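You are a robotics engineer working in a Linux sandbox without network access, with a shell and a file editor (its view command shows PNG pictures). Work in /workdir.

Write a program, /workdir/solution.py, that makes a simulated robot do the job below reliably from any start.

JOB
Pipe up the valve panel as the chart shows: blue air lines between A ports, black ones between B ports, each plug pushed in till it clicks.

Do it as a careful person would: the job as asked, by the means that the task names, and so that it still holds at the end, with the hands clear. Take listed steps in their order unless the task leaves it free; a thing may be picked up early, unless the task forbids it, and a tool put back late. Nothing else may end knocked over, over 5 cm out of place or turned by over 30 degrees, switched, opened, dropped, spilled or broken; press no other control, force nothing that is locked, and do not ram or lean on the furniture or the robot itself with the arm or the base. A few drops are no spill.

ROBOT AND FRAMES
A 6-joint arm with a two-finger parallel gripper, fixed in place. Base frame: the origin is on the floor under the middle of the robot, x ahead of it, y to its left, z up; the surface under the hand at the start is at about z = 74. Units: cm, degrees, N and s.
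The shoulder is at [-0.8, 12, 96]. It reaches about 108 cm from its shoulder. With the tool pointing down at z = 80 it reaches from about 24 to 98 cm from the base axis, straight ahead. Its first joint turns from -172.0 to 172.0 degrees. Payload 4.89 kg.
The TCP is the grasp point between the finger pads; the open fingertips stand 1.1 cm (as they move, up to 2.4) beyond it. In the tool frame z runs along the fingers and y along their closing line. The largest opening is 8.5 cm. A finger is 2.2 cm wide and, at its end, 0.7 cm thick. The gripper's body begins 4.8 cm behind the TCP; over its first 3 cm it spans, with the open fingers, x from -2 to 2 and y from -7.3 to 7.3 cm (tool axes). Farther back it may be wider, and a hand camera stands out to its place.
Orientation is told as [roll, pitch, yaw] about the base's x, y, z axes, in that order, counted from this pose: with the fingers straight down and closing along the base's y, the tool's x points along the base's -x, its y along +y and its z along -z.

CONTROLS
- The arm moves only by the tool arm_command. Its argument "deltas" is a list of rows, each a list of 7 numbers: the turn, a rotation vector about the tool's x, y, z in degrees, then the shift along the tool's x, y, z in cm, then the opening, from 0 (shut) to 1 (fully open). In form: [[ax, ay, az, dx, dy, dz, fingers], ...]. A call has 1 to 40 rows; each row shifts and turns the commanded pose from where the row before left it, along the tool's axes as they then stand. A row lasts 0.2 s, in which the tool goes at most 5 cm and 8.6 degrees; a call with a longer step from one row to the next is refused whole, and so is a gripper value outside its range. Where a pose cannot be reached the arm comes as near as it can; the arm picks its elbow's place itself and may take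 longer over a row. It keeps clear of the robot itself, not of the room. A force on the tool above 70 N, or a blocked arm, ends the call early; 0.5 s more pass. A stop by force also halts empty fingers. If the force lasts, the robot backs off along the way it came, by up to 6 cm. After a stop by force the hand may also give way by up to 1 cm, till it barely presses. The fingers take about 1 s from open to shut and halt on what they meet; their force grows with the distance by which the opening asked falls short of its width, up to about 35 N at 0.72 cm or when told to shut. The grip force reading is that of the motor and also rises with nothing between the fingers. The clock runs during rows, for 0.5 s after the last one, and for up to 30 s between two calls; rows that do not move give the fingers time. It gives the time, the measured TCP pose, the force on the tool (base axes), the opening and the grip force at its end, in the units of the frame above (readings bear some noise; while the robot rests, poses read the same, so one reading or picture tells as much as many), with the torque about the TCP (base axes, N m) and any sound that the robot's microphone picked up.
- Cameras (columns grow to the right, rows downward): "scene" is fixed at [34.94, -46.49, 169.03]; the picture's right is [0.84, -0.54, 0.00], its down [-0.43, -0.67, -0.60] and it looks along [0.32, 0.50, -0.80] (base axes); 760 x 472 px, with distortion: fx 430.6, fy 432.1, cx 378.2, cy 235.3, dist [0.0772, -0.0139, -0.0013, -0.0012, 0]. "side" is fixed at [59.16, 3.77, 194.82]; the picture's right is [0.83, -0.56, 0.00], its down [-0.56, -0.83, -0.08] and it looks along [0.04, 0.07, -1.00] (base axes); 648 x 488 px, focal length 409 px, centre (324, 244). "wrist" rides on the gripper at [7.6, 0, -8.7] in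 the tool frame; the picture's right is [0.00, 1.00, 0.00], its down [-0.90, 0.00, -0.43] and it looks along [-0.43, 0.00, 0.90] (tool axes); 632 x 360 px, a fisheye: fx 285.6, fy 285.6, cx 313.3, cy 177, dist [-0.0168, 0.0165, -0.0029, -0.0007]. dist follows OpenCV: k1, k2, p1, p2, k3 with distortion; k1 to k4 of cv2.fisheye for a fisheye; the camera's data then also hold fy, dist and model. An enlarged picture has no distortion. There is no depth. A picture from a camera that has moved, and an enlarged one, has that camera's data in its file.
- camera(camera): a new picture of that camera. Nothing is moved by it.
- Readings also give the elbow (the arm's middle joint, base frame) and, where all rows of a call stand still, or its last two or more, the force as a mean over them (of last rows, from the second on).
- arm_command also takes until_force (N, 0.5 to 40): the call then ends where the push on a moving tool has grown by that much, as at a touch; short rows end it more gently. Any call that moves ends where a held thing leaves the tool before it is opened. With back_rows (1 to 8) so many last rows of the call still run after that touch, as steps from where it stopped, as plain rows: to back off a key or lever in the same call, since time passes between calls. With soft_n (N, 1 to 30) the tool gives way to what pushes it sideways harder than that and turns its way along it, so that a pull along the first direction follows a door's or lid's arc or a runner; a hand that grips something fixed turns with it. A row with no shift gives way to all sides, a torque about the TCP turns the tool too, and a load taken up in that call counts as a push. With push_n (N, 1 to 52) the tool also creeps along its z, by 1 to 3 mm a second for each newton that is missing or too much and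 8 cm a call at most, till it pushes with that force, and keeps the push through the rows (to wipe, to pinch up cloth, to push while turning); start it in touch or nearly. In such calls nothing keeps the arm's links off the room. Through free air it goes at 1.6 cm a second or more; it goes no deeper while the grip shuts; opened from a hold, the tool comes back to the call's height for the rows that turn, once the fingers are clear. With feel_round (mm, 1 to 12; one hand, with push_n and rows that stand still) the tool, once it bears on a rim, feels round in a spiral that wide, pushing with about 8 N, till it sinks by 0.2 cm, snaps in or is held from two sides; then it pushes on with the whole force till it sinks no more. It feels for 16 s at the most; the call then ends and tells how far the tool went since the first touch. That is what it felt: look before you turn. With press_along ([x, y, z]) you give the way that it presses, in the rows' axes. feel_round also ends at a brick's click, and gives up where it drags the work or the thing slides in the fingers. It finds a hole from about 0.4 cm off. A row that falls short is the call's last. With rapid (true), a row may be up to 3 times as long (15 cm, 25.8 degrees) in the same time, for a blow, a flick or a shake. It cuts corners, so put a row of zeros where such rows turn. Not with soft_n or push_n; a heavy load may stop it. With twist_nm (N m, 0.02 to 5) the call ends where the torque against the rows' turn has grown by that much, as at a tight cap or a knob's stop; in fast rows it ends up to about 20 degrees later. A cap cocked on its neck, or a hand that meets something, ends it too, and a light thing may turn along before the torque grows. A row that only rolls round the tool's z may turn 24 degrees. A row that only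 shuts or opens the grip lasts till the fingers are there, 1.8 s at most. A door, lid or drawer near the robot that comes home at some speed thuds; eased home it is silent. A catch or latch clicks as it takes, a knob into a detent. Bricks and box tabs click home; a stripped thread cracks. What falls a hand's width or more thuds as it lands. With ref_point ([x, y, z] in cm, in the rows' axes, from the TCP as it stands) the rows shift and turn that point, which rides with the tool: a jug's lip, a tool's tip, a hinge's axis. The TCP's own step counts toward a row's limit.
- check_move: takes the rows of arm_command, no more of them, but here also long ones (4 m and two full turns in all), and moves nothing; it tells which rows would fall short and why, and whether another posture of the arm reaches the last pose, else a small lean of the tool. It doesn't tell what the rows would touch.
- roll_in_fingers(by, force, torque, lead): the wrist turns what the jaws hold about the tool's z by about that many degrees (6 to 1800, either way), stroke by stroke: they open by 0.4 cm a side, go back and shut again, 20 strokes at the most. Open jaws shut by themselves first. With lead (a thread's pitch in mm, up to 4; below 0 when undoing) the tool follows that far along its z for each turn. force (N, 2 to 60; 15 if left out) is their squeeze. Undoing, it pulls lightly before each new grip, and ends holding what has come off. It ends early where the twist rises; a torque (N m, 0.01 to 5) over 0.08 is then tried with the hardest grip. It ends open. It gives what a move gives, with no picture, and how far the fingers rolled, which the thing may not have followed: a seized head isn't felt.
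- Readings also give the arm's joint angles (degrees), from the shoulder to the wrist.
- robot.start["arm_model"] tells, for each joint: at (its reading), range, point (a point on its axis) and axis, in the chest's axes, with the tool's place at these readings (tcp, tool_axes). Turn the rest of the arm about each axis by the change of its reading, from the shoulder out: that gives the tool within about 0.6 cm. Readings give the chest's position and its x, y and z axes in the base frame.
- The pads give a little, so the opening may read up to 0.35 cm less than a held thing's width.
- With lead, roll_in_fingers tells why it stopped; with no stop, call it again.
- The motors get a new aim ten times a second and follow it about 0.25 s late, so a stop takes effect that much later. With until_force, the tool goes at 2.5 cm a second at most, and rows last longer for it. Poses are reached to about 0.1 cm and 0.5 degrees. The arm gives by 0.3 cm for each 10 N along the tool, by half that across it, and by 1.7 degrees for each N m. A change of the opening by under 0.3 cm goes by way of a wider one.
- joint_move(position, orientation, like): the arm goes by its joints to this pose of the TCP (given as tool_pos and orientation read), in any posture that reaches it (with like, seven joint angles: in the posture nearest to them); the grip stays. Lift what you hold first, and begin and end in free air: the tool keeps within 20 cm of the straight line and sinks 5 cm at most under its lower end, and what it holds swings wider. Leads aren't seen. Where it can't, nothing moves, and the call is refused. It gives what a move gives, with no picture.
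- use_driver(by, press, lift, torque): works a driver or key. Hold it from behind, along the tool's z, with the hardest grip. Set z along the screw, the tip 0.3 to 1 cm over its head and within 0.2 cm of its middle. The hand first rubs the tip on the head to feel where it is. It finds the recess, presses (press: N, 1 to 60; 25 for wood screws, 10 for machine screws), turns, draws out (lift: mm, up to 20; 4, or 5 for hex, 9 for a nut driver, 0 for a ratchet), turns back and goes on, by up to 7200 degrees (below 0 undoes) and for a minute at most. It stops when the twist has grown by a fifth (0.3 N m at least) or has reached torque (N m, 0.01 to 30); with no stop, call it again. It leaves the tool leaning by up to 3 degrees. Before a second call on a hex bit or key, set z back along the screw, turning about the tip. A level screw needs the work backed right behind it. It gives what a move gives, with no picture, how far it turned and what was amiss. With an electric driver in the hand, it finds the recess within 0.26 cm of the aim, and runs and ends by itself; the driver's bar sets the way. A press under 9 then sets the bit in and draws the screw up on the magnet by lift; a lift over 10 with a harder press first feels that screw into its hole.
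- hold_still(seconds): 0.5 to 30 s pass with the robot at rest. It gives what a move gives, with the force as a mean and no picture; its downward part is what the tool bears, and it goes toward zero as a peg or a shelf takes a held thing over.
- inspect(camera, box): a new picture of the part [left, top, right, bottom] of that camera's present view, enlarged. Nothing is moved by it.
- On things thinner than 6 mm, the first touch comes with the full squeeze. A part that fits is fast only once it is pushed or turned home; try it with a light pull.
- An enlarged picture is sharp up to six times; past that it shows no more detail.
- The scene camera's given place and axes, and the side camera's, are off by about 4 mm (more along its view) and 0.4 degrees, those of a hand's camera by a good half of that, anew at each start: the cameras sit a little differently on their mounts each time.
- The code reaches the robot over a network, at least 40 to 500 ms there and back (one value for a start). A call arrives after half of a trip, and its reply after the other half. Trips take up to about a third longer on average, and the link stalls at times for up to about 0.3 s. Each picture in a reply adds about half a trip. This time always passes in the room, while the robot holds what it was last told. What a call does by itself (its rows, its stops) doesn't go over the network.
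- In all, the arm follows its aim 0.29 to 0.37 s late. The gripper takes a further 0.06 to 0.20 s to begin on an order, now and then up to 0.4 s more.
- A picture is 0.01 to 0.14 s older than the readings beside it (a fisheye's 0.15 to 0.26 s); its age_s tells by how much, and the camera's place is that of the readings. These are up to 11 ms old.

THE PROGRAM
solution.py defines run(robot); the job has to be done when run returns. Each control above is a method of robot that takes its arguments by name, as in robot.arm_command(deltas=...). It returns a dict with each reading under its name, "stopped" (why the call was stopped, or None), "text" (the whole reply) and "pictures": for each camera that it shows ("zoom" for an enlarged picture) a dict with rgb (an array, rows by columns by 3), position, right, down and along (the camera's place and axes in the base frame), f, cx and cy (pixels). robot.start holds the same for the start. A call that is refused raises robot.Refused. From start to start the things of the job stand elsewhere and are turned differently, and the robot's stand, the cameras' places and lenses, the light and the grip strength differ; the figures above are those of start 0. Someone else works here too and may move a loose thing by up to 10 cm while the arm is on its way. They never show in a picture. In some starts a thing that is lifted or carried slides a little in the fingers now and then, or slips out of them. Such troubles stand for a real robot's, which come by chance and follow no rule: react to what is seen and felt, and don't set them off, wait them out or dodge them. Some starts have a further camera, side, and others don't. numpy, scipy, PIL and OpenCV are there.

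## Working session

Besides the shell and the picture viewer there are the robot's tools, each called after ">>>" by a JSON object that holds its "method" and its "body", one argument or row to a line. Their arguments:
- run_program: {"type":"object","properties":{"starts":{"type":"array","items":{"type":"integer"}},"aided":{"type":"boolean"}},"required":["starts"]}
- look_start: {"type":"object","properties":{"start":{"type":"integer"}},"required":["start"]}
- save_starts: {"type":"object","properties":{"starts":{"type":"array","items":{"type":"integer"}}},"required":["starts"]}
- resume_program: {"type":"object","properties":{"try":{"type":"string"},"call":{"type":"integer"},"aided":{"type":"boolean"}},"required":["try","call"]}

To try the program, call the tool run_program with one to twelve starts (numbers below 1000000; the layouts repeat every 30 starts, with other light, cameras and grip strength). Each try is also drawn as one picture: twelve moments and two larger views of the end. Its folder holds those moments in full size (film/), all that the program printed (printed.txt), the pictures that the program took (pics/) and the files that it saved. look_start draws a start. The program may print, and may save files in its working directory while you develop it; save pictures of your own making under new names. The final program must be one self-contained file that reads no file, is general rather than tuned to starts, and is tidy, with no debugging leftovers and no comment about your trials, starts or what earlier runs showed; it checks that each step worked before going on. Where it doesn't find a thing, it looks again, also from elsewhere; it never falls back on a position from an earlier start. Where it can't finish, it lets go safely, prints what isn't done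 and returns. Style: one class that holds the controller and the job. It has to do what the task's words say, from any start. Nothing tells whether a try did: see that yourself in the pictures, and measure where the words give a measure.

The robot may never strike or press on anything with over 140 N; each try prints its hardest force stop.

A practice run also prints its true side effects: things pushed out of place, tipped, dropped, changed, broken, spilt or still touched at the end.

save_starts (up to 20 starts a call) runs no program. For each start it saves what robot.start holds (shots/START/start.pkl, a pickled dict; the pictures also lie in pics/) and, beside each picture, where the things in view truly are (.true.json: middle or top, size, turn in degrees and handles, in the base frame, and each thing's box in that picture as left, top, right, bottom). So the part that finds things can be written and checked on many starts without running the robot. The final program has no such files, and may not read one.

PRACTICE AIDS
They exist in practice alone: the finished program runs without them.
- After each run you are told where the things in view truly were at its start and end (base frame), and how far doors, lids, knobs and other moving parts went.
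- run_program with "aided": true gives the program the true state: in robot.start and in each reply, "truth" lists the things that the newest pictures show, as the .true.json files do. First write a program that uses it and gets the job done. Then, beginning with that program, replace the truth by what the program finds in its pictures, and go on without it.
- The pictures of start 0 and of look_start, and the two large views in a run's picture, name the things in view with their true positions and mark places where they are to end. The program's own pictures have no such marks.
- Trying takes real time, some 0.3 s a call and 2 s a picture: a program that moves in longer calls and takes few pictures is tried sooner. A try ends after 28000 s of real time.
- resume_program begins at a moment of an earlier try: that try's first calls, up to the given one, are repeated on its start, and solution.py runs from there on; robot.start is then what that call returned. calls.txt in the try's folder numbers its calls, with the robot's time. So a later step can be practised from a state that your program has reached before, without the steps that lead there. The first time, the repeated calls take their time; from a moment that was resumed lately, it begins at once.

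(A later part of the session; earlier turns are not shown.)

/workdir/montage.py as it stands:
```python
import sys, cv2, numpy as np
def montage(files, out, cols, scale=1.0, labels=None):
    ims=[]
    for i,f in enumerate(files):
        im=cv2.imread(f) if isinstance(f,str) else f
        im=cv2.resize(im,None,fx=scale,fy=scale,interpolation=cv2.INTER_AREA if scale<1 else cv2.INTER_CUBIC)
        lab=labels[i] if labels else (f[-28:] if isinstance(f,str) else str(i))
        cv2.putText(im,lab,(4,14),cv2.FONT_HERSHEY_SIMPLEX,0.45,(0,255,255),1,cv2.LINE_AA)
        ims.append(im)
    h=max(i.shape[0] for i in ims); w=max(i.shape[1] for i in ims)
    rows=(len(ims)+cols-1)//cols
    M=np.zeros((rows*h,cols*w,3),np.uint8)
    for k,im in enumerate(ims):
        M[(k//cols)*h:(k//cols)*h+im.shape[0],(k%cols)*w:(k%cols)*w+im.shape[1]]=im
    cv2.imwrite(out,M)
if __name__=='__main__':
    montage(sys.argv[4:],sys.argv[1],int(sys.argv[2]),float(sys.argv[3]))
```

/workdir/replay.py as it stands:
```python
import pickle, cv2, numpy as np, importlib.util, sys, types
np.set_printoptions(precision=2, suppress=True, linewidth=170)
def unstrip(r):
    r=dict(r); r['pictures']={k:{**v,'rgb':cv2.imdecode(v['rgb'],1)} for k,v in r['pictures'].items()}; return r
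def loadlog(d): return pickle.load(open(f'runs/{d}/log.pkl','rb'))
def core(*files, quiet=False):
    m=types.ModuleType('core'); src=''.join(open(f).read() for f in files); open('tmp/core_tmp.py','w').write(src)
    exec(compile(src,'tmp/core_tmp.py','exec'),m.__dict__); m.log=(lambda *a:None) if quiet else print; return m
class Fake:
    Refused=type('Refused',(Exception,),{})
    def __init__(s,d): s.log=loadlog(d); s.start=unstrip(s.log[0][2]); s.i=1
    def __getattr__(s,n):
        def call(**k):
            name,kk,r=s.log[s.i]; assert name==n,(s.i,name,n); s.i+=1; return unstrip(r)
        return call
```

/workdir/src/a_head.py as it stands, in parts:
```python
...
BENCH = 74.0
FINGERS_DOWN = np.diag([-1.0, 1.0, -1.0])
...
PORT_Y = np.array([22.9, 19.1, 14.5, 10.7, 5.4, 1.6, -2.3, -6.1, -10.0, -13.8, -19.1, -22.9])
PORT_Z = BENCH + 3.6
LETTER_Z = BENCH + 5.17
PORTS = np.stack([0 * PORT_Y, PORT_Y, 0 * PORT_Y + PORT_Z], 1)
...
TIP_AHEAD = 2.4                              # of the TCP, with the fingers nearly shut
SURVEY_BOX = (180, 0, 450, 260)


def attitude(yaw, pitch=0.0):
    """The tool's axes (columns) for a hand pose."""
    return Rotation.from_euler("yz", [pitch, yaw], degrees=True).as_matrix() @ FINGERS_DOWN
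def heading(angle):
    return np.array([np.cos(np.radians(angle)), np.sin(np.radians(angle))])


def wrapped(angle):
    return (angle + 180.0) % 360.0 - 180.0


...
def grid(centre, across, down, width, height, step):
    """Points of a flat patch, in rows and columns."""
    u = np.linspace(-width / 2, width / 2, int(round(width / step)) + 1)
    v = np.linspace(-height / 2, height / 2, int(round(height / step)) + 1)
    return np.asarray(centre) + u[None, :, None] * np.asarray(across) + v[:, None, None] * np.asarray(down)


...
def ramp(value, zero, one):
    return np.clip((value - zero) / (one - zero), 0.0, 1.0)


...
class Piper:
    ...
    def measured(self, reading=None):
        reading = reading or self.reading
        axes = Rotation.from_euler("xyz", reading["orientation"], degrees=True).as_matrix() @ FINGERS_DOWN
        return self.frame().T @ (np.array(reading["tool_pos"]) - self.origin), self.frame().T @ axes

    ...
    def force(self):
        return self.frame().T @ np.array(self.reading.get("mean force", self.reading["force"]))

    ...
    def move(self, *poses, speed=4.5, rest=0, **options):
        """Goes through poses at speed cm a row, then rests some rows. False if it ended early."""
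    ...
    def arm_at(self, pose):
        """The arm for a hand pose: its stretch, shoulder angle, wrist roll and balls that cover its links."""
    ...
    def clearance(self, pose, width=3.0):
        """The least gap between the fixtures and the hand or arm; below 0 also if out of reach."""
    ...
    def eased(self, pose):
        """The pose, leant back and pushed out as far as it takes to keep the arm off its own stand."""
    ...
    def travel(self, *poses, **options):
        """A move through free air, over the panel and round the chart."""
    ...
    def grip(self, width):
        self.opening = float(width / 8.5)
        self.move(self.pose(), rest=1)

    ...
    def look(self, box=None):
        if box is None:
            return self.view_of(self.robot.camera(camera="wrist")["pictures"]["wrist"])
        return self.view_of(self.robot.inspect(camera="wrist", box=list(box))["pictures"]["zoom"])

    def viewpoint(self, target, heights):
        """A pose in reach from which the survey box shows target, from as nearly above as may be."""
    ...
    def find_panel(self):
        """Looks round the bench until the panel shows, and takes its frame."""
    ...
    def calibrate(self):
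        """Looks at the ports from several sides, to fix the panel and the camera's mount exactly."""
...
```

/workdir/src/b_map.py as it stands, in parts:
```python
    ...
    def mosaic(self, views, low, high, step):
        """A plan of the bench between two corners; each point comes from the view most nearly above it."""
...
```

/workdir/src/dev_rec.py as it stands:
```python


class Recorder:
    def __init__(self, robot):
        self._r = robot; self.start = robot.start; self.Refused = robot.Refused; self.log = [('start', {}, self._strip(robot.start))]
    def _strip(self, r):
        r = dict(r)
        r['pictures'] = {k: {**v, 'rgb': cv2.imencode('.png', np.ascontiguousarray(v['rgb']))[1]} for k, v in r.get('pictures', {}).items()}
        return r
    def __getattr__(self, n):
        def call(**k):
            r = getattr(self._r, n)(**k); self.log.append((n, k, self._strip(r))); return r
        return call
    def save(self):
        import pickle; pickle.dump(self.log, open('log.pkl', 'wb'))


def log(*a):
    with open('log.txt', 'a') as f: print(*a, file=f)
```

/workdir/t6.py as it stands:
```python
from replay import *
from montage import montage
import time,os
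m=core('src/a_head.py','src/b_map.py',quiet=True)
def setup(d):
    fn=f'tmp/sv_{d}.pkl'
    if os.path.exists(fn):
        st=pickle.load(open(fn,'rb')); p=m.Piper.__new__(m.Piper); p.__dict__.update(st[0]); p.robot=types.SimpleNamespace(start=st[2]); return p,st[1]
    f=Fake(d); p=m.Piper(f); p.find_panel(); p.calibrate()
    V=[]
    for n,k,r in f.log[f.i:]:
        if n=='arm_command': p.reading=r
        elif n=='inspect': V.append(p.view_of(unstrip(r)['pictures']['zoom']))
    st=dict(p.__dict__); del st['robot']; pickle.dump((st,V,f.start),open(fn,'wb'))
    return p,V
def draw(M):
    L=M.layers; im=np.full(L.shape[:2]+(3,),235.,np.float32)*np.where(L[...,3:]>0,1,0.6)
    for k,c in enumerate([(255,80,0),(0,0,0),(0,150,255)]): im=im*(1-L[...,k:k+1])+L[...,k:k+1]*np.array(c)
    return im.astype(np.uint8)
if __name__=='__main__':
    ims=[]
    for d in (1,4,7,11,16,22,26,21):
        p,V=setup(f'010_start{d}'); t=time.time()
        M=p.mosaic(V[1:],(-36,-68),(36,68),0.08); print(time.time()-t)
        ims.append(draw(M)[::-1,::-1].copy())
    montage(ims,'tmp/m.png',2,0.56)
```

```bash
cd /workdir && cat > src/c_find.py <<'EOF'

    @staticmethod
    def read(plan, layer, points):
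        return ndimage.map_coordinates(layer, np.moveaxis((points - plan.low) / plan.step, -1, 0), order=1)

    def plug_fit(self, plan, colour, places):
        """How well a plug of that colour fits at places (x, y, heading); 1 at best."""
        def mean(layer, along, across):
            a, b = (v.ravel() for v in np.meshgrid(along, across))
            cos, sin = heading(places[:, 2])[..., None]
            points = np.stack([a * cos - b * sin, a * sin + b * cos], -1) + places[:, None, :2]
            return self.read(plan, layer, points).mean(1)

        own, brass = plan.layers[..., colour], plan.layers[..., 2]
        body = mean(own, np.linspace(-1.4, 1.0, 9), np.linspace(-0.5, 0.5, 5))
        flanks = mean(own, np.linspace(-1.4, 1.0, 7), (-0.95, -0.75, 0.75, 0.95))
        ends = mean(own, (-1.85, -1.65, 1.25, 1.45), (-0.55, -0.45, 0.45, 0.55))
        pin = mean(brass, np.linspace(1.3, 2.2, 5), (-0.18, 0.0, 0.18))
        hose = mean(own, np.linspace(-3.3, -2.5, 3), (-0.1, 0.1))
        return 0.55 * body - 0.25 * flanks - 0.15 * ends + 0.35 * pin + 0.1 * hose

    def find_plugs(self, plan):
        """The loose plugs on a plan, the clearest first."""
        plugs = []
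        for colour in (BLUE, BLACK):
            solid = ndimage.binary_closing(plan.layers[..., colour] > 0.5, iterations=int(round(0.1 / plan.step)))
            depth = cv2.distanceTransform(solid.astype(np.uint8), cv2.DIST_L2, 5) * plan.step
            pins = cv2.distanceTransform((plan.layers[..., 2] < 0.5).astype(np.uint8), cv2.DIST_L2, 5) * plan.step
            cores, count = ndimage.label((depth > 0.4) & (depth < 1.2) & (pins < 2.2))
            for core in ndimage.center_of_mass(cores > 0, cores, range(1, count + 1)):
                place = np.r_[plan.low + plan.step * np.array(core), 0.0]
                for shifts, turns in ((np.linspace(-0.6, 0.6, 5), np.arange(0, 360, 12)),
                                      (np.linspace(-0.3, 0.3, 7), np.linspace(-9, 9, 7)),
                                      (np.linspace(-0.08, 0.08, 5), np.linspace(-3, 3, 7))):
                    places = place + np.stack(np.meshgrid(shifts, shifts, turns), -1).reshape(-1, 3)
                    fits = self.plug_fit(plan, colour, places)
                    place = places[np.argmax(fits)]
                if fits.max() > 0.55:
                    plugs.append(SimpleNamespace(colour=colour, at=place[:2], heading=wrapped(place[2]), fit=fits.max()))
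        plugs.sort(key=lambda plug: -plug.fit)
        return [plug for i, plug in enumerate(plugs) if np.linalg.norm(plug.at - VALVE_AT) > 7
                and all(np.linalg.norm(plug.at - other.at) > 1.1 for other in plugs[:i])]

    def trace(self, plan, colour, start, ends):
        """Follows a line from start (x, y, heading); for each of ends the least cost of getting there, and the way."""
        blur = lambda layer: np.minimum(1.2 * cv2.GaussianBlur(layer, (0, 0), 0.1 / plan.step), 1)
        own, other, seen = plan.layers[..., colour], plan.layers[..., 1 - colour], plan.layers[..., 3]
        doubt = 1 - np.maximum.reduce([blur(own), 0.6 * blur(other), 0.6 * plan.layers[..., 2], 0.55 * (1 - seen)])
        turns = np.linspace(-28, 28, 15)
        shifts = np.linspace(-0.6, 0.6, 7)[:, None] * heading(start[2] + 90)
        states = np.array([(*(start[:2] + shift), start[2] + turn, 0.0) for shift in shifts for turn in (-12, 0, 12)])
        costs, ways = np.zeros(len(states)), states[:, None, :2]
        best = [(np.inf, None)] * len(ends)
        for length in np.arange(0.5, HOSE_LENGTH + 4, 0.5):
            angles = states[:, 2:3] + turns
            points = states[:, None, :2] + 0.5 * np.moveaxis(heading(angles), 0, -1)
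            inside = self.read(plan, np.ones_like(doubt), points)
            total = (costs[:, None] + 3 * (self.read(plan, doubt, points) + 0.5 * (1 - inside)) ** 2
                     + (turns / 30) ** 2 + ((turns - states[:, 3:]) / 20) ** 2).ravel()
            order = np.argsort(total)[:6000]
            states = np.dstack([points, angles, np.broadcast_to(turns, angles.shape)]).reshape(-1, 4)[order]
            cells = np.round(states[:, :3] / (0.25, 0.25, 8.0)) @ (1e6, 1e3, 1.0)
            keep = np.sort(np.unique(cells, return_index=True)[1])[:1200]
            states, costs = states[keep], total[order[keep]]
            ways = np.concatenate([ways[order[keep] // len(turns)], states[:, None, :2]], 1)
            for i, end in enumerate(ends):
                final = (costs + np.sum((states[:, :2] - end[:2]) ** 2, 1) / 0.5 ** 2
                         + (wrapped(states[:, 2] - end[2] - 180) / 20) ** 2 + ((length - HOSE_LENGTH) / 1.5) ** 2)
                if final.min() < best[i][0]:
                    best[i] = final.min(), ways[np.argmin(final)]
        return best
EOF
python3 - <<'EOF'
import re
s=open('/workdir/src/a_head.py').read()
s=s.replace("SURVEY_BOX = (180, 0, 450, 260)\n","SURVEY_BOX = (180, 0, 450, 260)\nBLUE, BLACK = 0, 1\nHOSE_LENGTH = 42.0\nVALVE_AT = np.array([29.5, -41.5])\n")
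open('/workdir/src/a_head.py','w').write(s)
EOF
cat > t7.py <<'EOF'
from replay import *
from montage import montage
import time,os
import t6
m=core('src/a_head.py','src/b_map.py','src/c_find.py',quiet=True)
def px(M,p): return tuple(np.round((np.array(p)-M.low)/M.step)[::-1].astype(int).tolist())
ims=[]
for d in (1,4,7,11,16,22,26,21):
    p,V=t6.setup(f'010_start{d}'); p.__class__=m.Piper
    M=p.mosaic(V[1:],(-36,-68),(36,68),0.08); t=time.time()
    P=p.find_plugs(M); t1=time.time()
    im=t6.draw(M)
    print(d,len(P),np.array([q.fit for q in P]))
    ends=[np.r_[q.at-2.3*m.heading(q.heading),q.heading+180] for q in P]
    for i,q in enumerate(P):
        cv2.line(im,px(M,q.at-2.3*m.heading(q.heading)),px(M,q.at+2.3*m.heading(q.heading)),(0,200,0),2)
        J=[j for j,o in enumerate(P) if o.colour==q.colour and j!=i]
        R=p.trace(M,q.colour,ends[i],[ends[j] for j in J])
        c=np.array([r[0] for r in R]); k=np.argmin(c)
        print('  ',i,q.colour,q.at,round(q.heading),'->',J[k],np.sort(c)[:2],(len(R[k][1])-1)/2)
        if c[k]<60: cv2.polylines(im,[np.array([px(M,w) for w in R[k][1]])],False,(0,0,255),1)
    print('t',t1-t,time.time()-t1)
    ims.append(im[::-1,::-1].copy())
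montage(ims,'tmp/m.png',2,0.56)
EOF
python3 t7.py
```

```text
1 11 [0.97 0.95 0.95 0.93 0.91 0.89 0.88 0.87 0.84 0.84 0.8 ]
   0 1 [ 3.26 41.26] -12 -> 1 [    9.45 16092.3 ] 39.0
   1 1 [-3.89 39.47] -15 -> 0 [    8.65 15985.13] 39.0
   2 0 [ 7.5  29.95] 16 -> 4 [  8.81 316.16] 40.0
   3 0 [  6.61 -39.39] -10 -> 6 [    8.86 14776.18] 39.5
   4 0 [12.75 35.23] 17 -> 2 [  8.34 698.27] 40.0
   5 0 [11.05 45.81] 6 -> 8 [  8.7  494.87] 39.5
   6 0 [ 13.69 -37.02] -9 -> 3 [    8.07 14775.05] 40.0
   7 1 [ 11.19 -44.12] -15 -> 9 [  9.2  916.71] 39.0
   8 0 [17.08 50.04] 7 -> 5 [  9.53 267.28] 39.5
   9 1 [ 18.43 -42.48] -15 -> 7 [   9.04 1261.22] 39.0
   10 1 [ 19.01 -24.21] 2 -> 9 [1535.03 1610.78] 4.0
t 0.771597146987915 10.099268674850464
4 12 [0.97 0.97 0.96 0.94 0.94 0.94 0.93 0.93 0.9  0.9  0.88 0.88]
   0 0 [  8.5  -39.21] -14 -> 6 [    8.87 15640.46] 39.5
   1 0 [ 7.61 32.  ] -25 -> 2 [ 8.09 32.33] 39.5
   2 0 [ 0.2  31.61] -26 -> 1 [ 8.37 10.43] 39.5
   3 0 [11.45 44.96] 25 -> 9 [8.95 9.93] 40.0
   4 1 [  2.74 -46.33] -39 -> 5 [10.73 73.37] 39.5
   5 1 [  9.61 -47.32] -34 -> 4 [10.07 78.98] 39.0
   6 0 [ 15.93 -37.05] -10 -> 0 [    8.89 14271.19] 40.0
   7 1 [15.32 38.49] -9 -> 11 [   11.73 16638.8 ] 39.0
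   8 1 [  1.08 -31.88] -5 -> 10 [ 6.83 88.62] 39.5
   9 0 [14.52 51.26] 28 -> 3 [ 7.74 31.61] 40.0
   10 1 [  7.93 -28.99] -4 -> 8 [  8.35 170.35] 39.5
   11 1 [22.29 40.08] -16 -> 7 [   12.38 17067.37] 39.0
t 0.5506618022918701 10.872191429138184
7 11 [0.99 0.98 0.94 0.93 0.93 0.92 0.92 0.91 0.9  0.88 0.87]
   0 0 [ 5.08 43.11] 33 -> 1 [ 7.86 96.13] 39.5
   1 0 [ 8.41 50.  ] 36 -> 0 [  7.47 132.78] 40.0
   2 1 [20.58 40.62] 1 -> 10 [   16.08 16203.67] 39.0
   3 1 [  4.06 -31.14] -13 -> 5 [   8.03 1295.88] 39.0
   4 1 [ 13.65 -48.29] 17 -> 6 [  7.86 904.06] 39.0
   5 1 [ -3.1  -32.98] -14 -> 3 [  8.62 801.53] 39.0
   6 1 [ 18.8  -42.95] 18 -> 4 [   8.09 1002.64] 39.0
   7 0 [17.26 31.17] -29 -> 9 [ 6.86 64.68] 40.0
   8 0 [ 20.69 -30.18] 17 -> 9 [11818.74 12298.81] 45.5
   9 0 [24.73 31.15] -28 -> 7 [ 7.45 35.51] 40.0
   10 1 [14.04 37.09] 0 -> 2 [   16.23 16621.37] 39.0
t 0.49178194999694824 9.161709308624268
11 12 [1.   0.99 0.98 0.98 0.95 0.94 0.93 0.93 0.89 0.89 0.86 0.86]
   0 0 [  3.2  -41.34] 5 -> 1 [    7.96 18407.19] 39.5
   1 0 [  9.13 -36.17] 7 -> 0 [    7.57 19115.79] 39.5
   2 0 [10.42 34.91] 14 -> 4 [ 7.39 81.18] 40.0
   3 0 [14.38 43.42] 5 -> 6 [  8.2  119.32] 39.5
   4 0 [17.71 38.73] 6 -> 2 [  7.12 145.29] 40.0
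   5 1 [ 12.84 -45.32] -14 -> 8 [  9.22 190.54] 39.0
   6 0 [20.61 47.52] 6 -> 3 [ 7.49 61.49] 39.5
   7 1 [  0.28 -34.35] 0 -> 9 [  8.19 582.87] 39.0
   8 1 [ 20.03 -43.49] -13 -> 5 [  9.16 189.6 ] 39.0
   9 1 [  6.77 -30.81] 1 -> 7 [  7.95 476.17] 39.0
   10 1 [17.9  28.39] -25 -> 11 [   10.72 14270.38] 39.5
   11 1 [25.17 28.76] -26 -> 10 [   10.68 13440.02] 39.5
t 0.6423349380493164 10.369069814682007
16 12 [0.99 0.98 0.96 0.95 0.95 0.94 0.92 0.9  0.9  0.88 0.87 0.87]
   0 0 [ -1.64 -37.58] -29 -> 1 [   10.9  13768.75] 39.5
   1 0 [  5.36 -37.27] -31 -> 0 [   11.54 13507.2 ] 39.5
   2 0 [ 8.58 31.06] 6 -> 8 [  7.25 201.22] 39.5
   3 1 [  6.15 -46.74] -19 -> 5 [  7.97 194.08] 39.5
   4 1 [ 8.52 36.96] 6 -> 11 [   10.15 15716.84] 39.0
   5 1 [ 13.47 -45.47] -18 -> 3 [  8.25 291.09] 39.0
   6 0 [10.77 45.74] 23 -> 9 [  8.05 440.23] 39.5
   7 1 [  6.23 -29.42] -11 -> 10 [ 11.08 442.18] 39.5
   8 0 [14.58 35.32] 7 -> 2 [  8.01 522.76] 39.5
   9 0 [15.57 51.45] 23 -> 6 [  7.87 176.46] 39.5
   10 1 [ -0.55 -31.94] -3 -> 7 [  9.36 622.36] 39.0
   11 1 [ 1.49 36.23] -16 -> 4 [   10.4  15388.38] 39.0
t 0.6961829662322998 10.350916147232056
22 12 [0.97 0.97 0.97 0.97 0.96 0.95 0.93 0.91 0.89 0.85 0.81 0.75]
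   0 0 [ 6.39 49.29] 37 -> 2 [ 9.25 11.64] 43.5
   1 0 [ 2.27 28.81] -49 -> 2 [ 7.44 24.75] 39.5
   2 0 [-2.74 32.4 ] -25 -> 1 [7.57 9.86] 39.5
   3 0 [ 13.08 -38.29] -12 -> 7 [   13.45 14390.11] 39.5
   4 1 [10.6  40.26] -14 -> 6 [    8.27 17716.15] 39.0
   5 0 [10.12 53.45] 29 -> 0 [10.87 23.19] 39.5
   6 1 [ 1.49 39.86] -26 -> 4 [    8.7  16468.88] 39.0
   7 0 [ 20.28 -36.25] -10 -> 3 [   12.41 14372.65] 39.5
   8 1 [  4.06 -47.16] 15 -> 10 [   8.07 1955.24] 39.0
   9 1 [ 20.12 -27.59] 10 -> 11 [  8.6  482.02] 39.5
   10 1 [ -1.37 -52.24] 14 -> 8 [  8.48 921.41] 39.0
   11 1 [ 14.12 -29.59] 22 -> 9 [  8.12 636.74] 39.5
t 0.7168021202087402 11.587839126586914
26 12 [0.99 0.99 0.98 0.97 0.97 0.94 0.92 0.92 0.92 0.89 0.85 0.85]
   0 0 [  7.24 -37.77] -28 -> 1 [    7.51 11890.88] 40.0
   1 0 [ -0.19 -37.68] -29 -> 0 [    7.71 11938.74] 39.5
   2 0 [ 5.23 44.09] -16 -> 6 [  6.26 515.11] 40.0
   3 0 [ 4.01 28.82] 1 -> 4 [  8.   420.51] 40.0
   4 0 [10.46 32.59] 2 -> 3 [  7.15 780.52] 40.0
   5 1 [14.64 38.48] -29 -> 7 [   12.36 16300.84] 39.5
   6 0 [12.9  46.58] -11 -> 2 [  6.36 347.23] 40.0
   7 1 [22.06 38.46] -28 -> 5 [   14.61 16406.94] 39.0
   8 1 [ 16.06 -44.2 ] 6 -> 9 [   6.82 1272.05] 39.5
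   9 1 [  9.92 -48.39] 5 -> 8 [  7.17 672.45] 39.5
   10 1 [ 18.89 -29.83] -23 -> 11 [ 853.77 1413.12] 22.0
   11 1 [ 26.45 -29.52] -23 -> 10 [ 522.79 1379.92] 10.0
t 0.7584362030029297 10.809799194335938
21 12 [0.99 0.99 0.99 0.97 0.97 0.95 0.92 0.9  0.89 0.89 0.88 0.85]
   0 0 [-2.33 50.15] -29 -> 2 [  8.16 933.09] 39.5
   1 0 [ 7.28 32.81] 8 -> 3 [   6.92 1539.81] 40.0
   2 0 [ 5.07 50.17] -27 -> 0 [   7.75 1008.43] 39.5
   3 0 [ 1.3  28.37] 7 -> 1 [   7.39 1074.56] 40.0
   4 1 [ 4.16 39.59] -9 -> 5 [    8.59 17520.14] 39.0
   5 1 [-2.86 37.23] -10 -> 4 [    8.54 18099.2 ] 39.0
   6 1 [ 14.71 -45.73] -30 -> 7 [ 8.44 47.55] 39.5
   7 1 [ 21.97 -46.47] -32 -> 6 [ 9.62 80.22] 39.5
   8 1 [  8.07 -32.78] -12 -> 11 [  7.8  128.13] 39.5
   9 0 [ 20.65 -32.52] 20 -> 10 [    7.06 14991.37] 40.0
   10 0 [ 16.83 -37.2 ] 21 -> 9 [    6.85 14644.14] 40.0
   11 1 [ 15.3  -30.92] -12 -> 8 [  7.46 386.71] 39.5
t 0.8008122444152832 11.275801420211792
```

View /workdir/tmp/m.png

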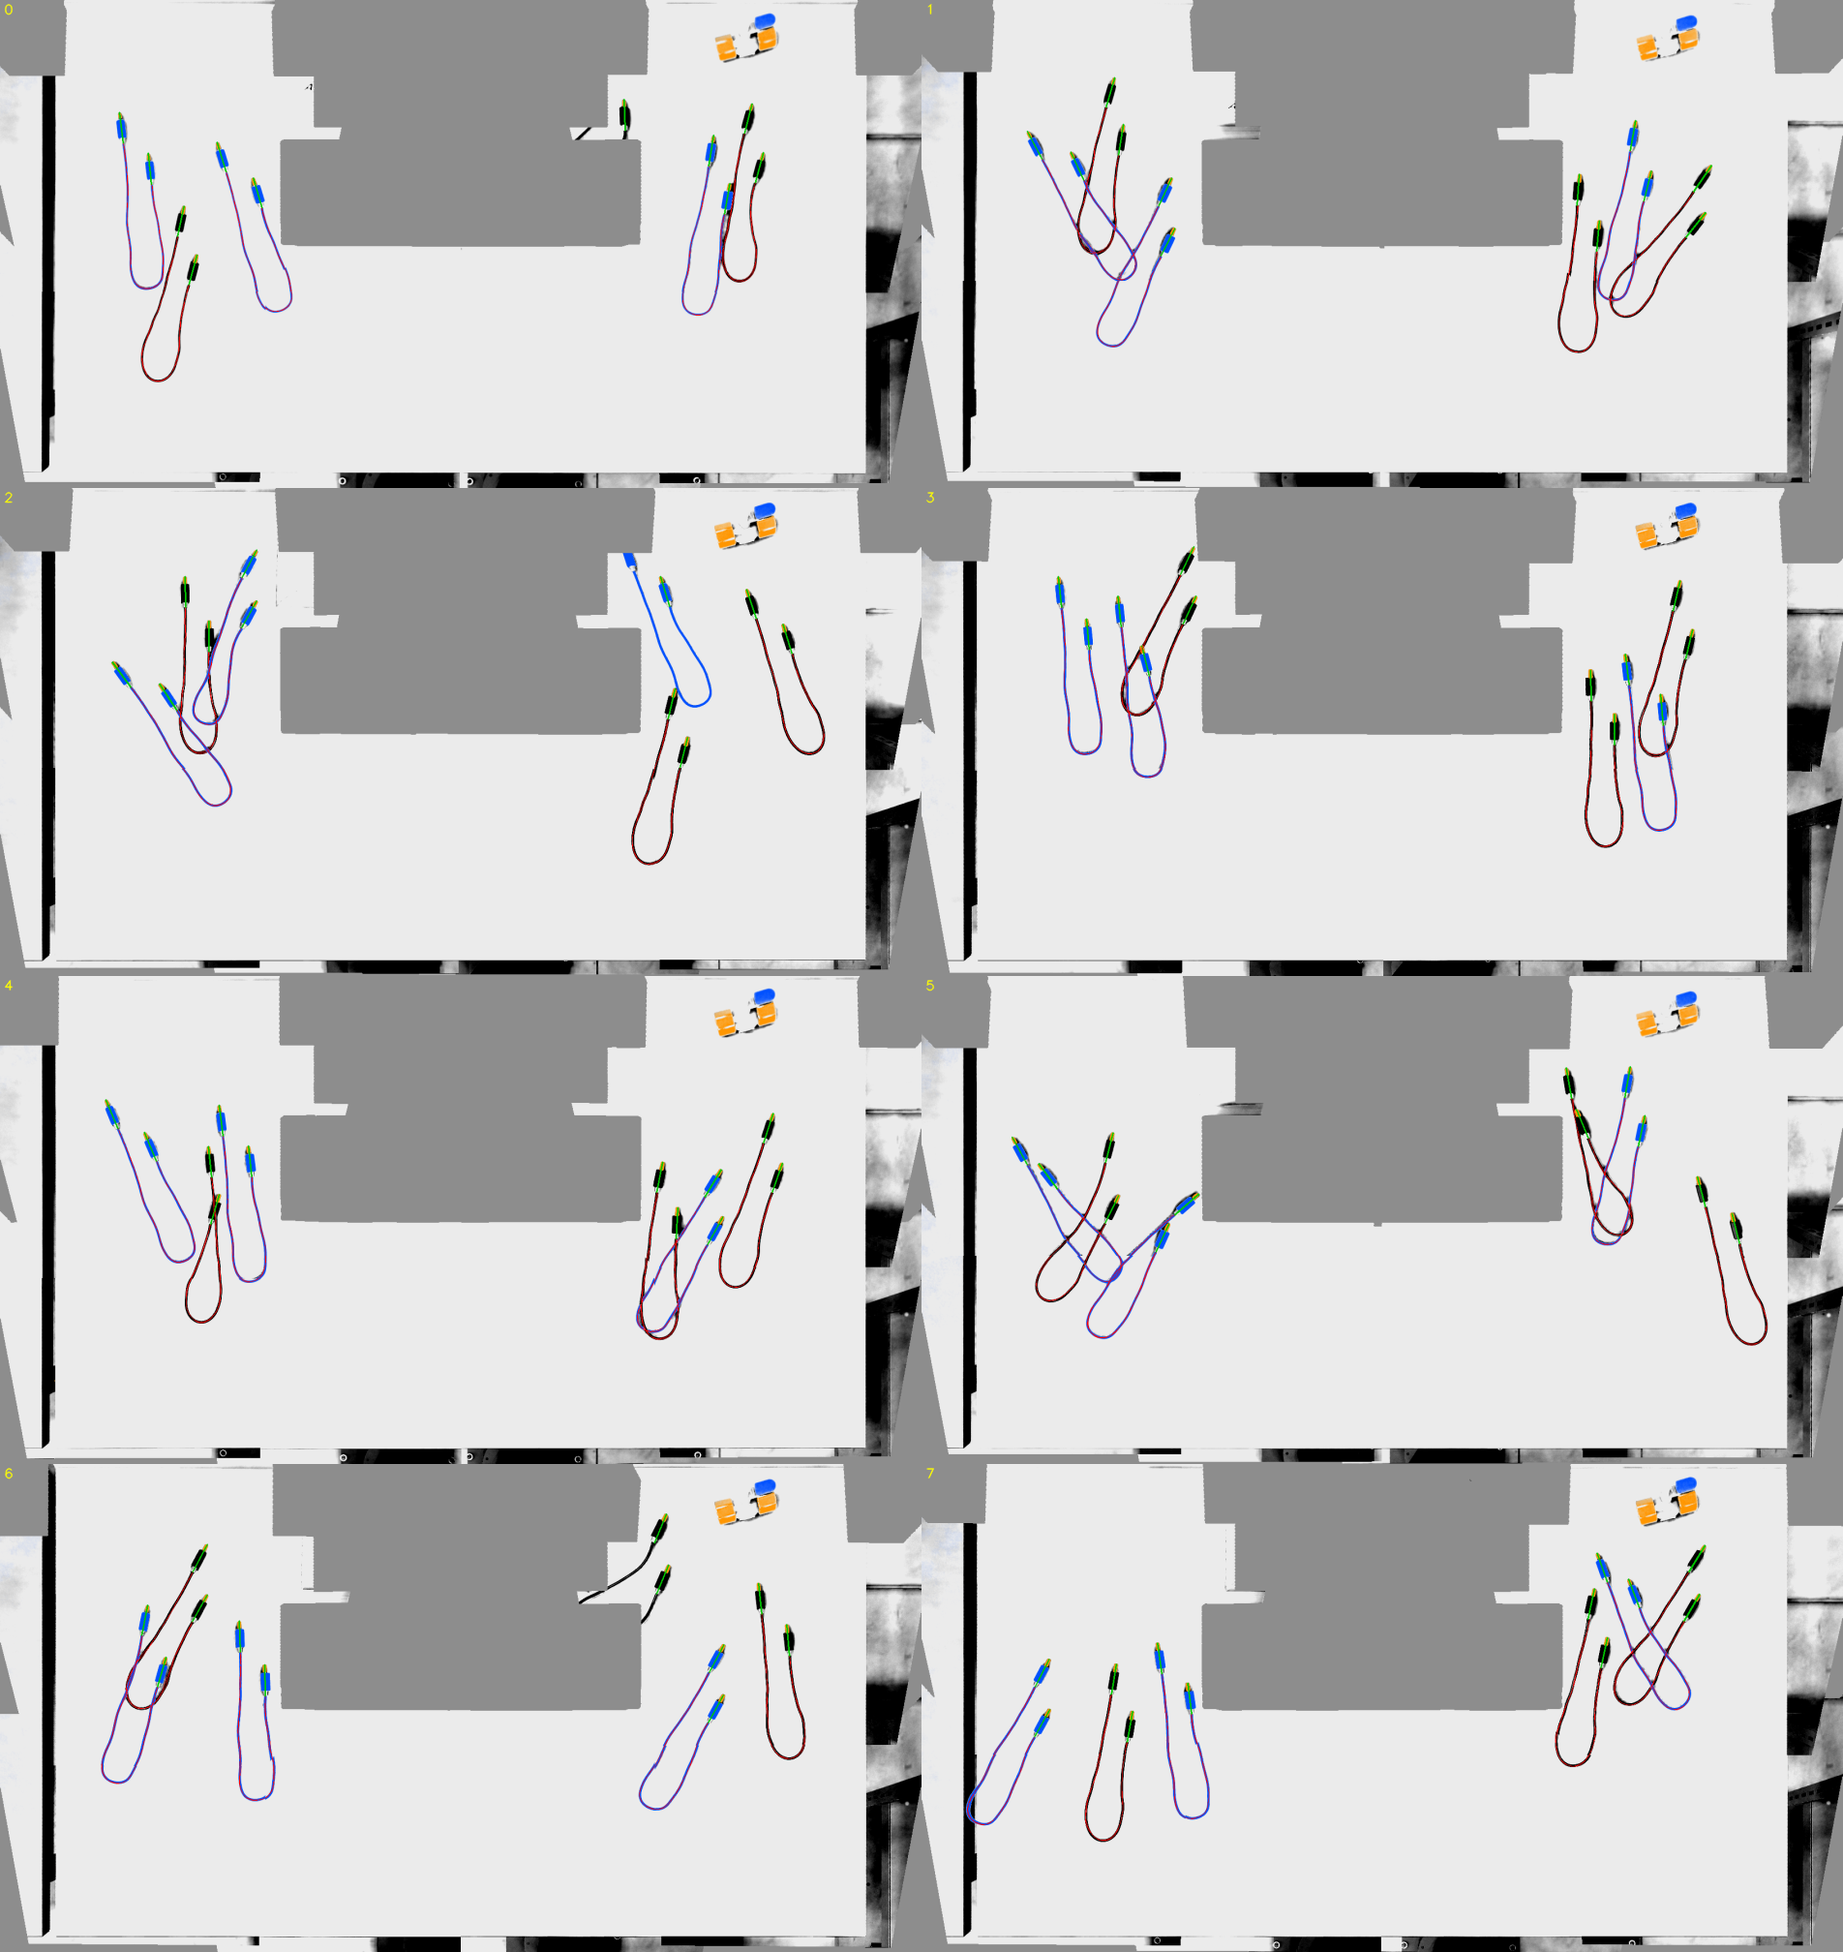

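```bash
cd /workdir && python3 - <<'EOF'
s=open('src/a_head.py').read()
s=s.replace("HOSE_LENGTH = 42.0\nVALVE_AT = np.array([29.5, -41.5])\n","""HOSE_LENGTH = 39.3
PLUG_Z = BENCH + 0.6                         # its axis, when it lies on the bench
PLUG_HALF, PIN_LENGTH = 2.3, 1.2
GRIP_BEHIND = 0.7                            # the TCP behind the plug's middle
HOLD_BOX = (250, 150, 380, 290)
""")
s=s.replace("PORT_Z = BENCH + 3.6","PORT_Z = BENCH + 3.55")
open('src/a_head.py','w').write(s)
s=open('src/c_find.py').read()
s=s.replace("""if np.linalg.norm(plug.at - VALVE_AT) > 7
                and all(""","""
                if all(""").replace("enumerate(plugs) \n","enumerate(plugs)\n").replace("((length - HOSE_LENGTH) / 1.5) ** 2","(length - HOSE_LENGTH) ** 2")
open('src/c_find.py','w').write(s)
EOF
sed -i 's/^        print(.  .,i.*$/        if c[k]>12 or np.sort(c)[1]<c[k]+8: print("  ",i,q.colour,q.at,round(q.heading),"->",J[k],np.sort(c)[:2],(len(R[k][1])-1)\/2)/' t7.py; python3 t7.py
```

```text
1 12 [0.97 0.95 0.95 0.93 0.91 0.89 0.88 0.87 0.84 0.84 0.8  0.57]
   10 1 [ 19.01 -24.21] 2 -> 7 [1921.92 2084.19] 13.5
   11 0 [ 32.47 -45.38] 158 -> 6 [2714.52 3294.81] 38.5
t 0.8815109729766846 10.024735689163208
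4 12 [0.97 0.97 0.96 0.94 0.94 0.94 0.93 0.93 0.9  0.9  0.88 0.88]
t 0.697211503982544 9.398749828338623
7 12 [0.99 0.98 0.94 0.93 0.93 0.92 0.92 0.91 0.9  0.88 0.87 0.57]
   2 1 [20.58 40.62] 1 -> 10 [   12.17 16205.2 ] 39.0
   8 0 [ 20.69 -30.18] 17 -> 11 [ 1706.14 12323.07] 40.0
   10 1 [14.04 37.09] 0 -> 2 [   12.32 16934.66] 39.0
   11 0 [ 32.28 -45.35] 156 -> 8 [ 2956.49 19202.14] 5.5
t 0.6831457614898682 8.653264284133911
11 12 [1.   0.99 0.98 0.98 0.95 0.94 0.93 0.93 0.89 0.89 0.86 0.86]
t 0.5968317985534668 8.88266110420227
16 13 [0.99 0.98 0.96 0.95 0.95 0.94 0.92 0.9  0.9  0.88 0.87 0.87 0.56]
   12 0 [ 32.6  -45.41] 157 -> 1 [5685.97 7719.94] 5.5
t 0.6531863212585449 9.955919981002808
22 13 [0.97 0.97 0.97 0.97 0.96 0.95 0.93 0.91 0.89 0.85 0.81 0.75 0.56]
   12 0 [ 32.17 -45.3 ] 152 -> 7 [2621.84 3785.87] 6.0
t 0.6050496101379395 9.78579068183899
26 12 [0.99 0.99 0.98 0.97 0.97 0.94 0.92 0.92 0.92 0.89 0.85 0.85]
   10 1 [ 18.89 -29.83] -23 -> 11 [ 975.28 2035.98] 22.0
   11 1 [ 26.45 -29.52] -23 -> 10 [ 841.43 1829.79] 17.5
t 0.6572186946868896 9.713981628417969
21 13 [0.99 0.99 0.99 0.97 0.97 0.95 0.92 0.9  0.89 0.89 0.88 0.85 0.59]
   12 0 [ 32.52 -45.23] 156 -> 9 [2879.54 3211.32] 4.5
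t 0.7150945663452148 10.433825016021729
```

```bash
cd /workdir && python3 - <<'EOF'
s=open('src/c_find.py').read()
s=s.replace("""        hose = mean(own, np.linspace(-3.3""","""        beyond = mean(brass, np.linspace(2.0, 3.6, 5), (-1.0, -0.65, 0.65, 1.0))
        hose = mean(own, np.linspace(-3.3""").replace("+ 0.35 * pin + 0.1 * hose","+ 0.35 * pin - 0.6 * beyond + 0.1 * hose")
s=s.replace("""            inside = self.read(plan, np.ones_like(doubt), points)
            total = (costs[:, None] + 3 * (self.read(plan, doubt, points) + 0.5 * (1 - inside)) ** 2
""","""            total = (costs[:, None] + 3 * (1 - self.read(plan, likely, points)) ** 2
""").replace("doubt = 1 - np.maximum.reduce(","likely = np.maximum.reduce(")
open('src/c_find.py','w').write(s)
EOF
python3 t7.py
cat > src/d_job.py <<'EOF'

    # ---------------------------------------------------------------- picking a plug

    def survey(self, spots):
        """A fresh plan of the bench round spots, with the plugs on it."""
        self.opening = 1.0
        views = []
        for spot in sorted(spots, key=lambda spot: np.linalg.norm(self.pose()[:2] - spot)):
            pose = self.viewpoint(spot, (42, 38, 34))
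            if pose is not None and self.travel(pose, rest=2):
                views.append(self.look(SURVEY_BOX))
        plan = self.mosaic(views, (-36, -68), (36, 68), 0.08)
        plan.plugs = self.find_plugs(plan)
        dump('plan', plan)
        return plan

    def reachable_yaw(self, pose):
        """The pose with its yaw counted so that the wrist can roll to it."""
        pose = np.array(pose, float)
        roll = self.arm_at(pose).roll
        pose[3] += roll - np.clip(wrapped(roll), -170, 170)
        return pose

    def grasp_pose(self, plug, height=GRIP_Z):
        return self.reachable_yaw([*(plug.at - GRIP_BEHIND * heading(plug.heading)), height, plug.heading, 0])

    def clutter(self, plan, plug):
        """How much of the fingers' way to a plug is taken by hoses and by other plugs, 0 to 1 each."""
        ahead, left = heading(plug.heading), heading(plug.heading + 90)
        points = np.concatenate([grid(plug.at - GRIP_BEHIND * ahead + side * 1.6 * left, ahead, left, 2.4, 1.2, 0.1)
                                 for side in (-1, 1)]).reshape(-1, 2)
        hoses = self.read(plan, plan.layers[..., :2].max(-1), points).mean()
        taken = np.zeros(len(points), bool)
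        for other in plan.plugs:
            if other is not plug:
                offsets = points - other.at
                taken |= ((np.abs(offsets @ heading(other.heading)) < PLUG_HALF + 0.2)
                          & (np.abs(offsets @ heading(other.heading + 90)) < 0.9))
        return hoses, taken.mean()

    def close_look(self, plug):
        """The plug as it lies now, seen from close above, with the plan of that view; or None."""
        grasp = self.grasp_pose(plug)
        for rise, ahead in ((12, 6), (12, 3), (12, 0), (16, 0), (16, -4)):
            pose = grasp + (*(ahead * heading(plug.heading)), rise, 0, 0)
            if self.clearance(pose) > 1.5:
                break
        self.opening = OPEN / 8.5
        self.travel(pose + (0, 0, 6, 0, 0), pose, rest=2)
        view = self.look((200, 0, 430, 200))
        plan = self.mosaic([view], plug.at - 12, plug.at + 12, 0.04)
        plan.plugs = self.find_plugs(plan)
        dump('close', plan)
        same = [other for other in plan.plugs if other.colour == plug.colour
                and np.linalg.norm(other.at - plug.at) < 1.5 and abs(wrapped(other.heading - plug.heading)) < 25]
        return (same[0], plan) if same else (None, plan)

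    def settle(self, pose, within=0.06):
        """Goes to a pose and corrects what the arm falls short by."""
        pose = np.asarray(pose, float)
        if not self.move(pose, speed=2.0, rest=1):
            return False
        for _ in range(3):
            error = pose[:3] - self.measured()[0]
            if np.abs(error).max() < within:
                break
            self.move(self.pose() + (*(0.6 * error), 0, 0), rest=1)
        return True

    def pick(self, plug):
        """Grips a plug where it lies. False if it is no longer there or was not caught."""
        plug, plan = self.close_look(plug)
        if plug is None:
            log('gone')
            return False
        hoses, plugs = self.clutter(plan, plug)
        grasp = self.grasp_pose(plug, GRIP_Z + 0.25 * (hoses > 0.02))
        log('pick', plug, hoses, plugs, grasp)
        self.move(grasp + (0, 0, 4, 0, 0), grasp + (0, 0, 1.6, 0, 0), speed=3.0, rest=1)
        if self.move(grasp, speed=0.4, until_force=5):
            self.settle(grasp, 0.1)
        self.grip(0)
        log('  shut', self.reading['gripper_width'], self.measured()[0], self.force())
        if not 1.0 < self.reading["gripper_width"] < 1.6:
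            self.let_go()
            return False
        position, axes = self.measured()
        self.tip = axes.T @ (np.r_[plug.at + PLUG_HALF * heading(plug.heading), PLUG_Z] - position) * (1, 0, 1)
        self.look(HOLD_BOX)
        return True

    def let_go(self):
        self.grip(OPEN)
        self.move(self.pose() + (0, 0, 10, 0, 0), speed=3.0)

    def holding(self):
        return self.reading["gripper_width"] > 0.8

    # ---------------------------------------------------------------- plugging in

    def lay_out(self, port, side):
        """Lifts the held line clear of the others and lays its free end down in front of the panel."""
        x, y, _, yaw, _ = self.pose()
        out = side * max(side * y, 33)
        spot = PORT_Y[port] + side * 27
        self.travel([x, y, BENCH + 10, yaw, 0], [min(x, 4), out, BENCH + 26, yaw / 2, 0], speed=3.0)
        top = np.array([min(x, 4), out, BENCH + 48, 0, 0])
        while self.clearance(top) < 2 and top[0] > -18:
            top += (-2, -side * 0.5, 0, 0, 0)
        self.travel(top, speed=3.0)
        log('  top', top, self.measured()[0], self.reading['gripper_width'])
        self.robot.camera(camera='scene')
        self.travel(self.eased([-18, spot, BENCH + 48, 0, 0]), speed=3.0, rest=4)
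        self.robot.camera(camera='scene')
        self.travel(self.eased([-18, spot, BENCH + 43, 0, 0]), self.eased([-17, spot - side * 22, BENCH + 20, 0, 0]), speed=2.5)
        return self.holding()

    def insert(self, port):
        """Pushes the held plug into a port till it clicks, and lets go."""
        seat = np.r_[PORTS[port] + (PIN_LENGTH, 0, 0) - FINGERS_DOWN @ self.tip, 0, 0]
        here = self.pose()
        self.travel([*here[:2], max(here[2], BENCH + 12), *here[3:]], seat + (-4, 0, 7, 0, 0), speed=3.0)
        self.move(seat + (-3, 0, 0, 0, 0), speed=2.0, rest=2)
        if not self.holding():
            return False
        self.look(HOLD_BOX)
        self.settle(seat + (-PIN_LENGTH - 0.4, 0, 0, 0, 0))
        log('  pre', port, seat, self.measured()[0], self.reading['gripper_width'])
        self.look(HOLD_BOX)
        self.heard = []
        self.move(self.pose() + (PIN_LENGTH + 1.1, 0, 0, 0, 0), speed=0.15, until_force=18)
        log('  push', self.heard, self.measured()[0], self.force(), self.reading['stopped'] is not None)
        if "snap" not in " ".join(self.heard):
            self.look(HOLD_BOX)
            self.move(self.pose(), rest=3, push_n=18, press_along=[-1, 0, 0], feel_round=4)
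            log('  feel', self.heard, self.measured()[0], self.force(), self.reading['text'][-300:])
            self.look(HOLD_BOX)
        self.aim = self.measured()[0], self.aim[1]
        self.move(self.pose() - (0.3, 0, 0, 0, 0), rest=3)
        log('  pull', self.measured()[0], self.force())
        self.move(self.pose() + (0.25, 0, 0, 0, 0))
        self.let_go()
        return "snap" in " ".join(self.heard)

    def ends(self, plugs):
        return [np.r_[plug.at - PLUG_HALF * heading(plug.heading), plug.heading + 180] for plug in plugs]

    def choose(self, plan):
        """The plug that is easiest to take, of a line that lies on top; or None."""
        options = []
        for plug in plan.plugs:
            room = self.clearance(self.grasp_pose(plug))
            if room < 0.4:
                log('   no room', plug, room)
                continue
            hoses, plugs = self.clutter(plan, plug)
            others = [other for other in plan.plugs if other is not plug and other.colour == plug.colour]
            cost, way = min(self.trace(plan, plug.colour, self.ends([plug])[0], self.ends(others)),
                            key=lambda found: found[0], default=(np.inf, None))
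            covered = np.sum(self.read(plan, plan.layers[..., 1 - plug.colour], way) > 0.6) if cost < 30 else 3
            options.append((covered + 20 * hoses + 100 * plugs + 5 * (1 - plug.fit) + 2 * ramp(room, 3, 0) + plug.at[0] / 20, plug))
        log('options', [(round(o[0], 1), o[1].colour, o[1].at) for o in options])
        return min(options, key=lambda option: option[0], default=(0, None))[1]

    def mate(self, port):
        """The loose plug of the line that sits in a port, or None."""
        for spots in (FRONT, FRONT + LEFT + RIGHT):
            plan = self.survey(spots)
            plugs = [plug for plug in plan.plugs if plug.colour == port % 2]
            costs = [found[0] for found in self.trace(plan, port % 2, np.array([-3.5, PORT_Y[port], 180.0]), self.ends(plugs))]
            log('mate', port, plugs, costs)
            if plugs and min(costs) < 60:
                return plugs[np.argmin(costs)]

    def pipe(self, pairs):
        for side, spots in ((1, LEFT), (-1, RIGHT)):
            for _ in range(6):
                plug = self.choose(self.survey(spots))
                if plug is None:
                    break
                if not self.pick(plug):
                    continue
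                pair = max((pair for pair in pairs if pair[0] % 2 == plug.colour), key=lambda pair: side * PORT_Y[list(pair)].mean())
                first, second = sorted(pair, key=lambda port: side * PORT_Y[port])
                if not (self.lay_out(first, side) and self.insert(first)):
                    self.let_go()
                    continue
                pairs.remove(pair)
                for _ in range(3):
                    plug = self.mate(first)
                    if plug is not None and self.pick(plug) and self.insert(second):
                        break
        self.survey(FRONT)
EOF
cat > src/dev_run.py <<'EOF'


def dump(name, plan):
    L = plan.layers; im = np.full(L.shape[:2] + (3,), 235., np.float32) * np.where(L[..., 3:] > 0, 1, 0.6)
    for k, c in enumerate([(255, 80, 0), (0, 0, 0), (0, 150, 255)]): im = im * (1 - L[..., k:k + 1]) + L[..., k:k + 1] * np.array(c)
    im = im.astype(np.uint8)
    px = lambda p: tuple(np.round((np.array(p) - plan.low) / plan.step)[::-1].astype(int).tolist())
    for q in plan.plugs: cv2.line(im, px(q.at - 2.3 * heading(q.heading)), px(q.at + 2.3 * heading(q.heading)), (0, 200, 0), 2)
    cv2.imwrite('%s_%04d.png' % (name, len(REC[0].log) - 1), im[::-1, ::-1])


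REC = []
def run(robot):
    np.set_printoptions(precision=2, suppress=True, linewidth=200)
    rec = Recorder(robot); REC[:] = [rec]
    try:
        p = Piper(rec)
        p.find_panel(); p.calibrate()
        p.travel([-2, 0, 106, 0, -42], rest=2); p.look((170, 50, 460, 300))
        p.pipe([(0, 4), (1, 5), (6, 10), (7, 11), (2, 8), (3, 9)])
    finally:
        rec.save()
EOF
python3 - <<'EOF'
s=open('/workdir/src/a_head.py').read()
s=s.replace("HOLD_BOX =","""GRIP_Z = BENCH + 2.5
OPEN = 2.7
LEFT, RIGHT, FRONT = [(-13, 44), (15, 40)], [(-13, -44), (15, -40)], [(-16, 17), (-16, -17)]
HOLD_BOX =""")
open('/workdir/src/a_head.py','w').write(s)
s=open('/workdir/src/dev_rec.py').read()
s=s.replace("print(*a, file=f)","print('[%d %.0f]' % (len(REC[0].log) - 1, REC[0].log[-1][2].get('time', 0)), *a, file=f)")
open('/workdir/src/dev_rec.py','w').write(s)
EOF
cat > build.sh <<'EOF'
cat src/a_head.py src/b_map.py src/c_find.py src/d_job.py src/dev_rec.py src/dev_run.py > solution.py; python3 -m py_compile solution.py
EOF
sh build.sh
```

```text
1 11 [0.97 0.95 0.95 0.93 0.91 0.89 0.88 0.87 0.84 0.84 0.8 ]
   10 1 [ 19.01 -24.21] 2 -> 7 [1921.92 2084.19] 13.5
t 0.9808580875396729 9.48423981666565
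4 12 [0.97 0.97 0.96 0.94 0.94 0.94 0.93 0.93 0.9  0.9  0.88 0.88]
t 0.9335737228393555 8.196696996688843
7 11 [0.99 0.98 0.94 0.93 0.93 0.92 0.92 0.91 0.9  0.88 0.87]
   2 1 [20.58 40.62] 1 -> 10 [   12.17 16205.2 ] 39.0
   8 0 [ 20.69 -30.18] 17 -> 7 [12323.07 12327.97] 36.5
   10 1 [14.04 37.09] 0 -> 2 [   12.32 16934.66] 39.0
t 0.8521852493286133 7.591363906860352
11 12 [1.   0.99 0.98 0.98 0.95 0.94 0.93 0.93 0.89 0.89 0.86 0.86]
t 0.9327938556671143 8.14963698387146
16 12 [0.99 0.98 0.96 0.95 0.95 0.94 0.92 0.9  0.9  0.88 0.87 0.87]
t 0.7083775997161865 7.6619439125061035
22 12 [0.97 0.97 0.97 0.97 0.96 0.95 0.93 0.91 0.89 0.85 0.81 0.75]
t 1.1116893291473389 7.896640777587891
26 12 [0.99 0.99 0.98 0.97 0.97 0.94 0.92 0.92 0.92 0.89 0.85 0.85]
   10 1 [ 18.89 -29.83] -23 -> 11 [ 975.28 2035.98] 22.0
   11 1 [ 26.45 -29.52] -23 -> 10 [ 841.43 1829.79] 17.5
t 0.846886396408081 8.29781174659729
21 12 [0.99 0.99 0.99 0.97 0.97 0.95 0.92 0.9  0.89 0.89 0.88 0.85]
t 0.8856077194213867 7.5744469165802
```

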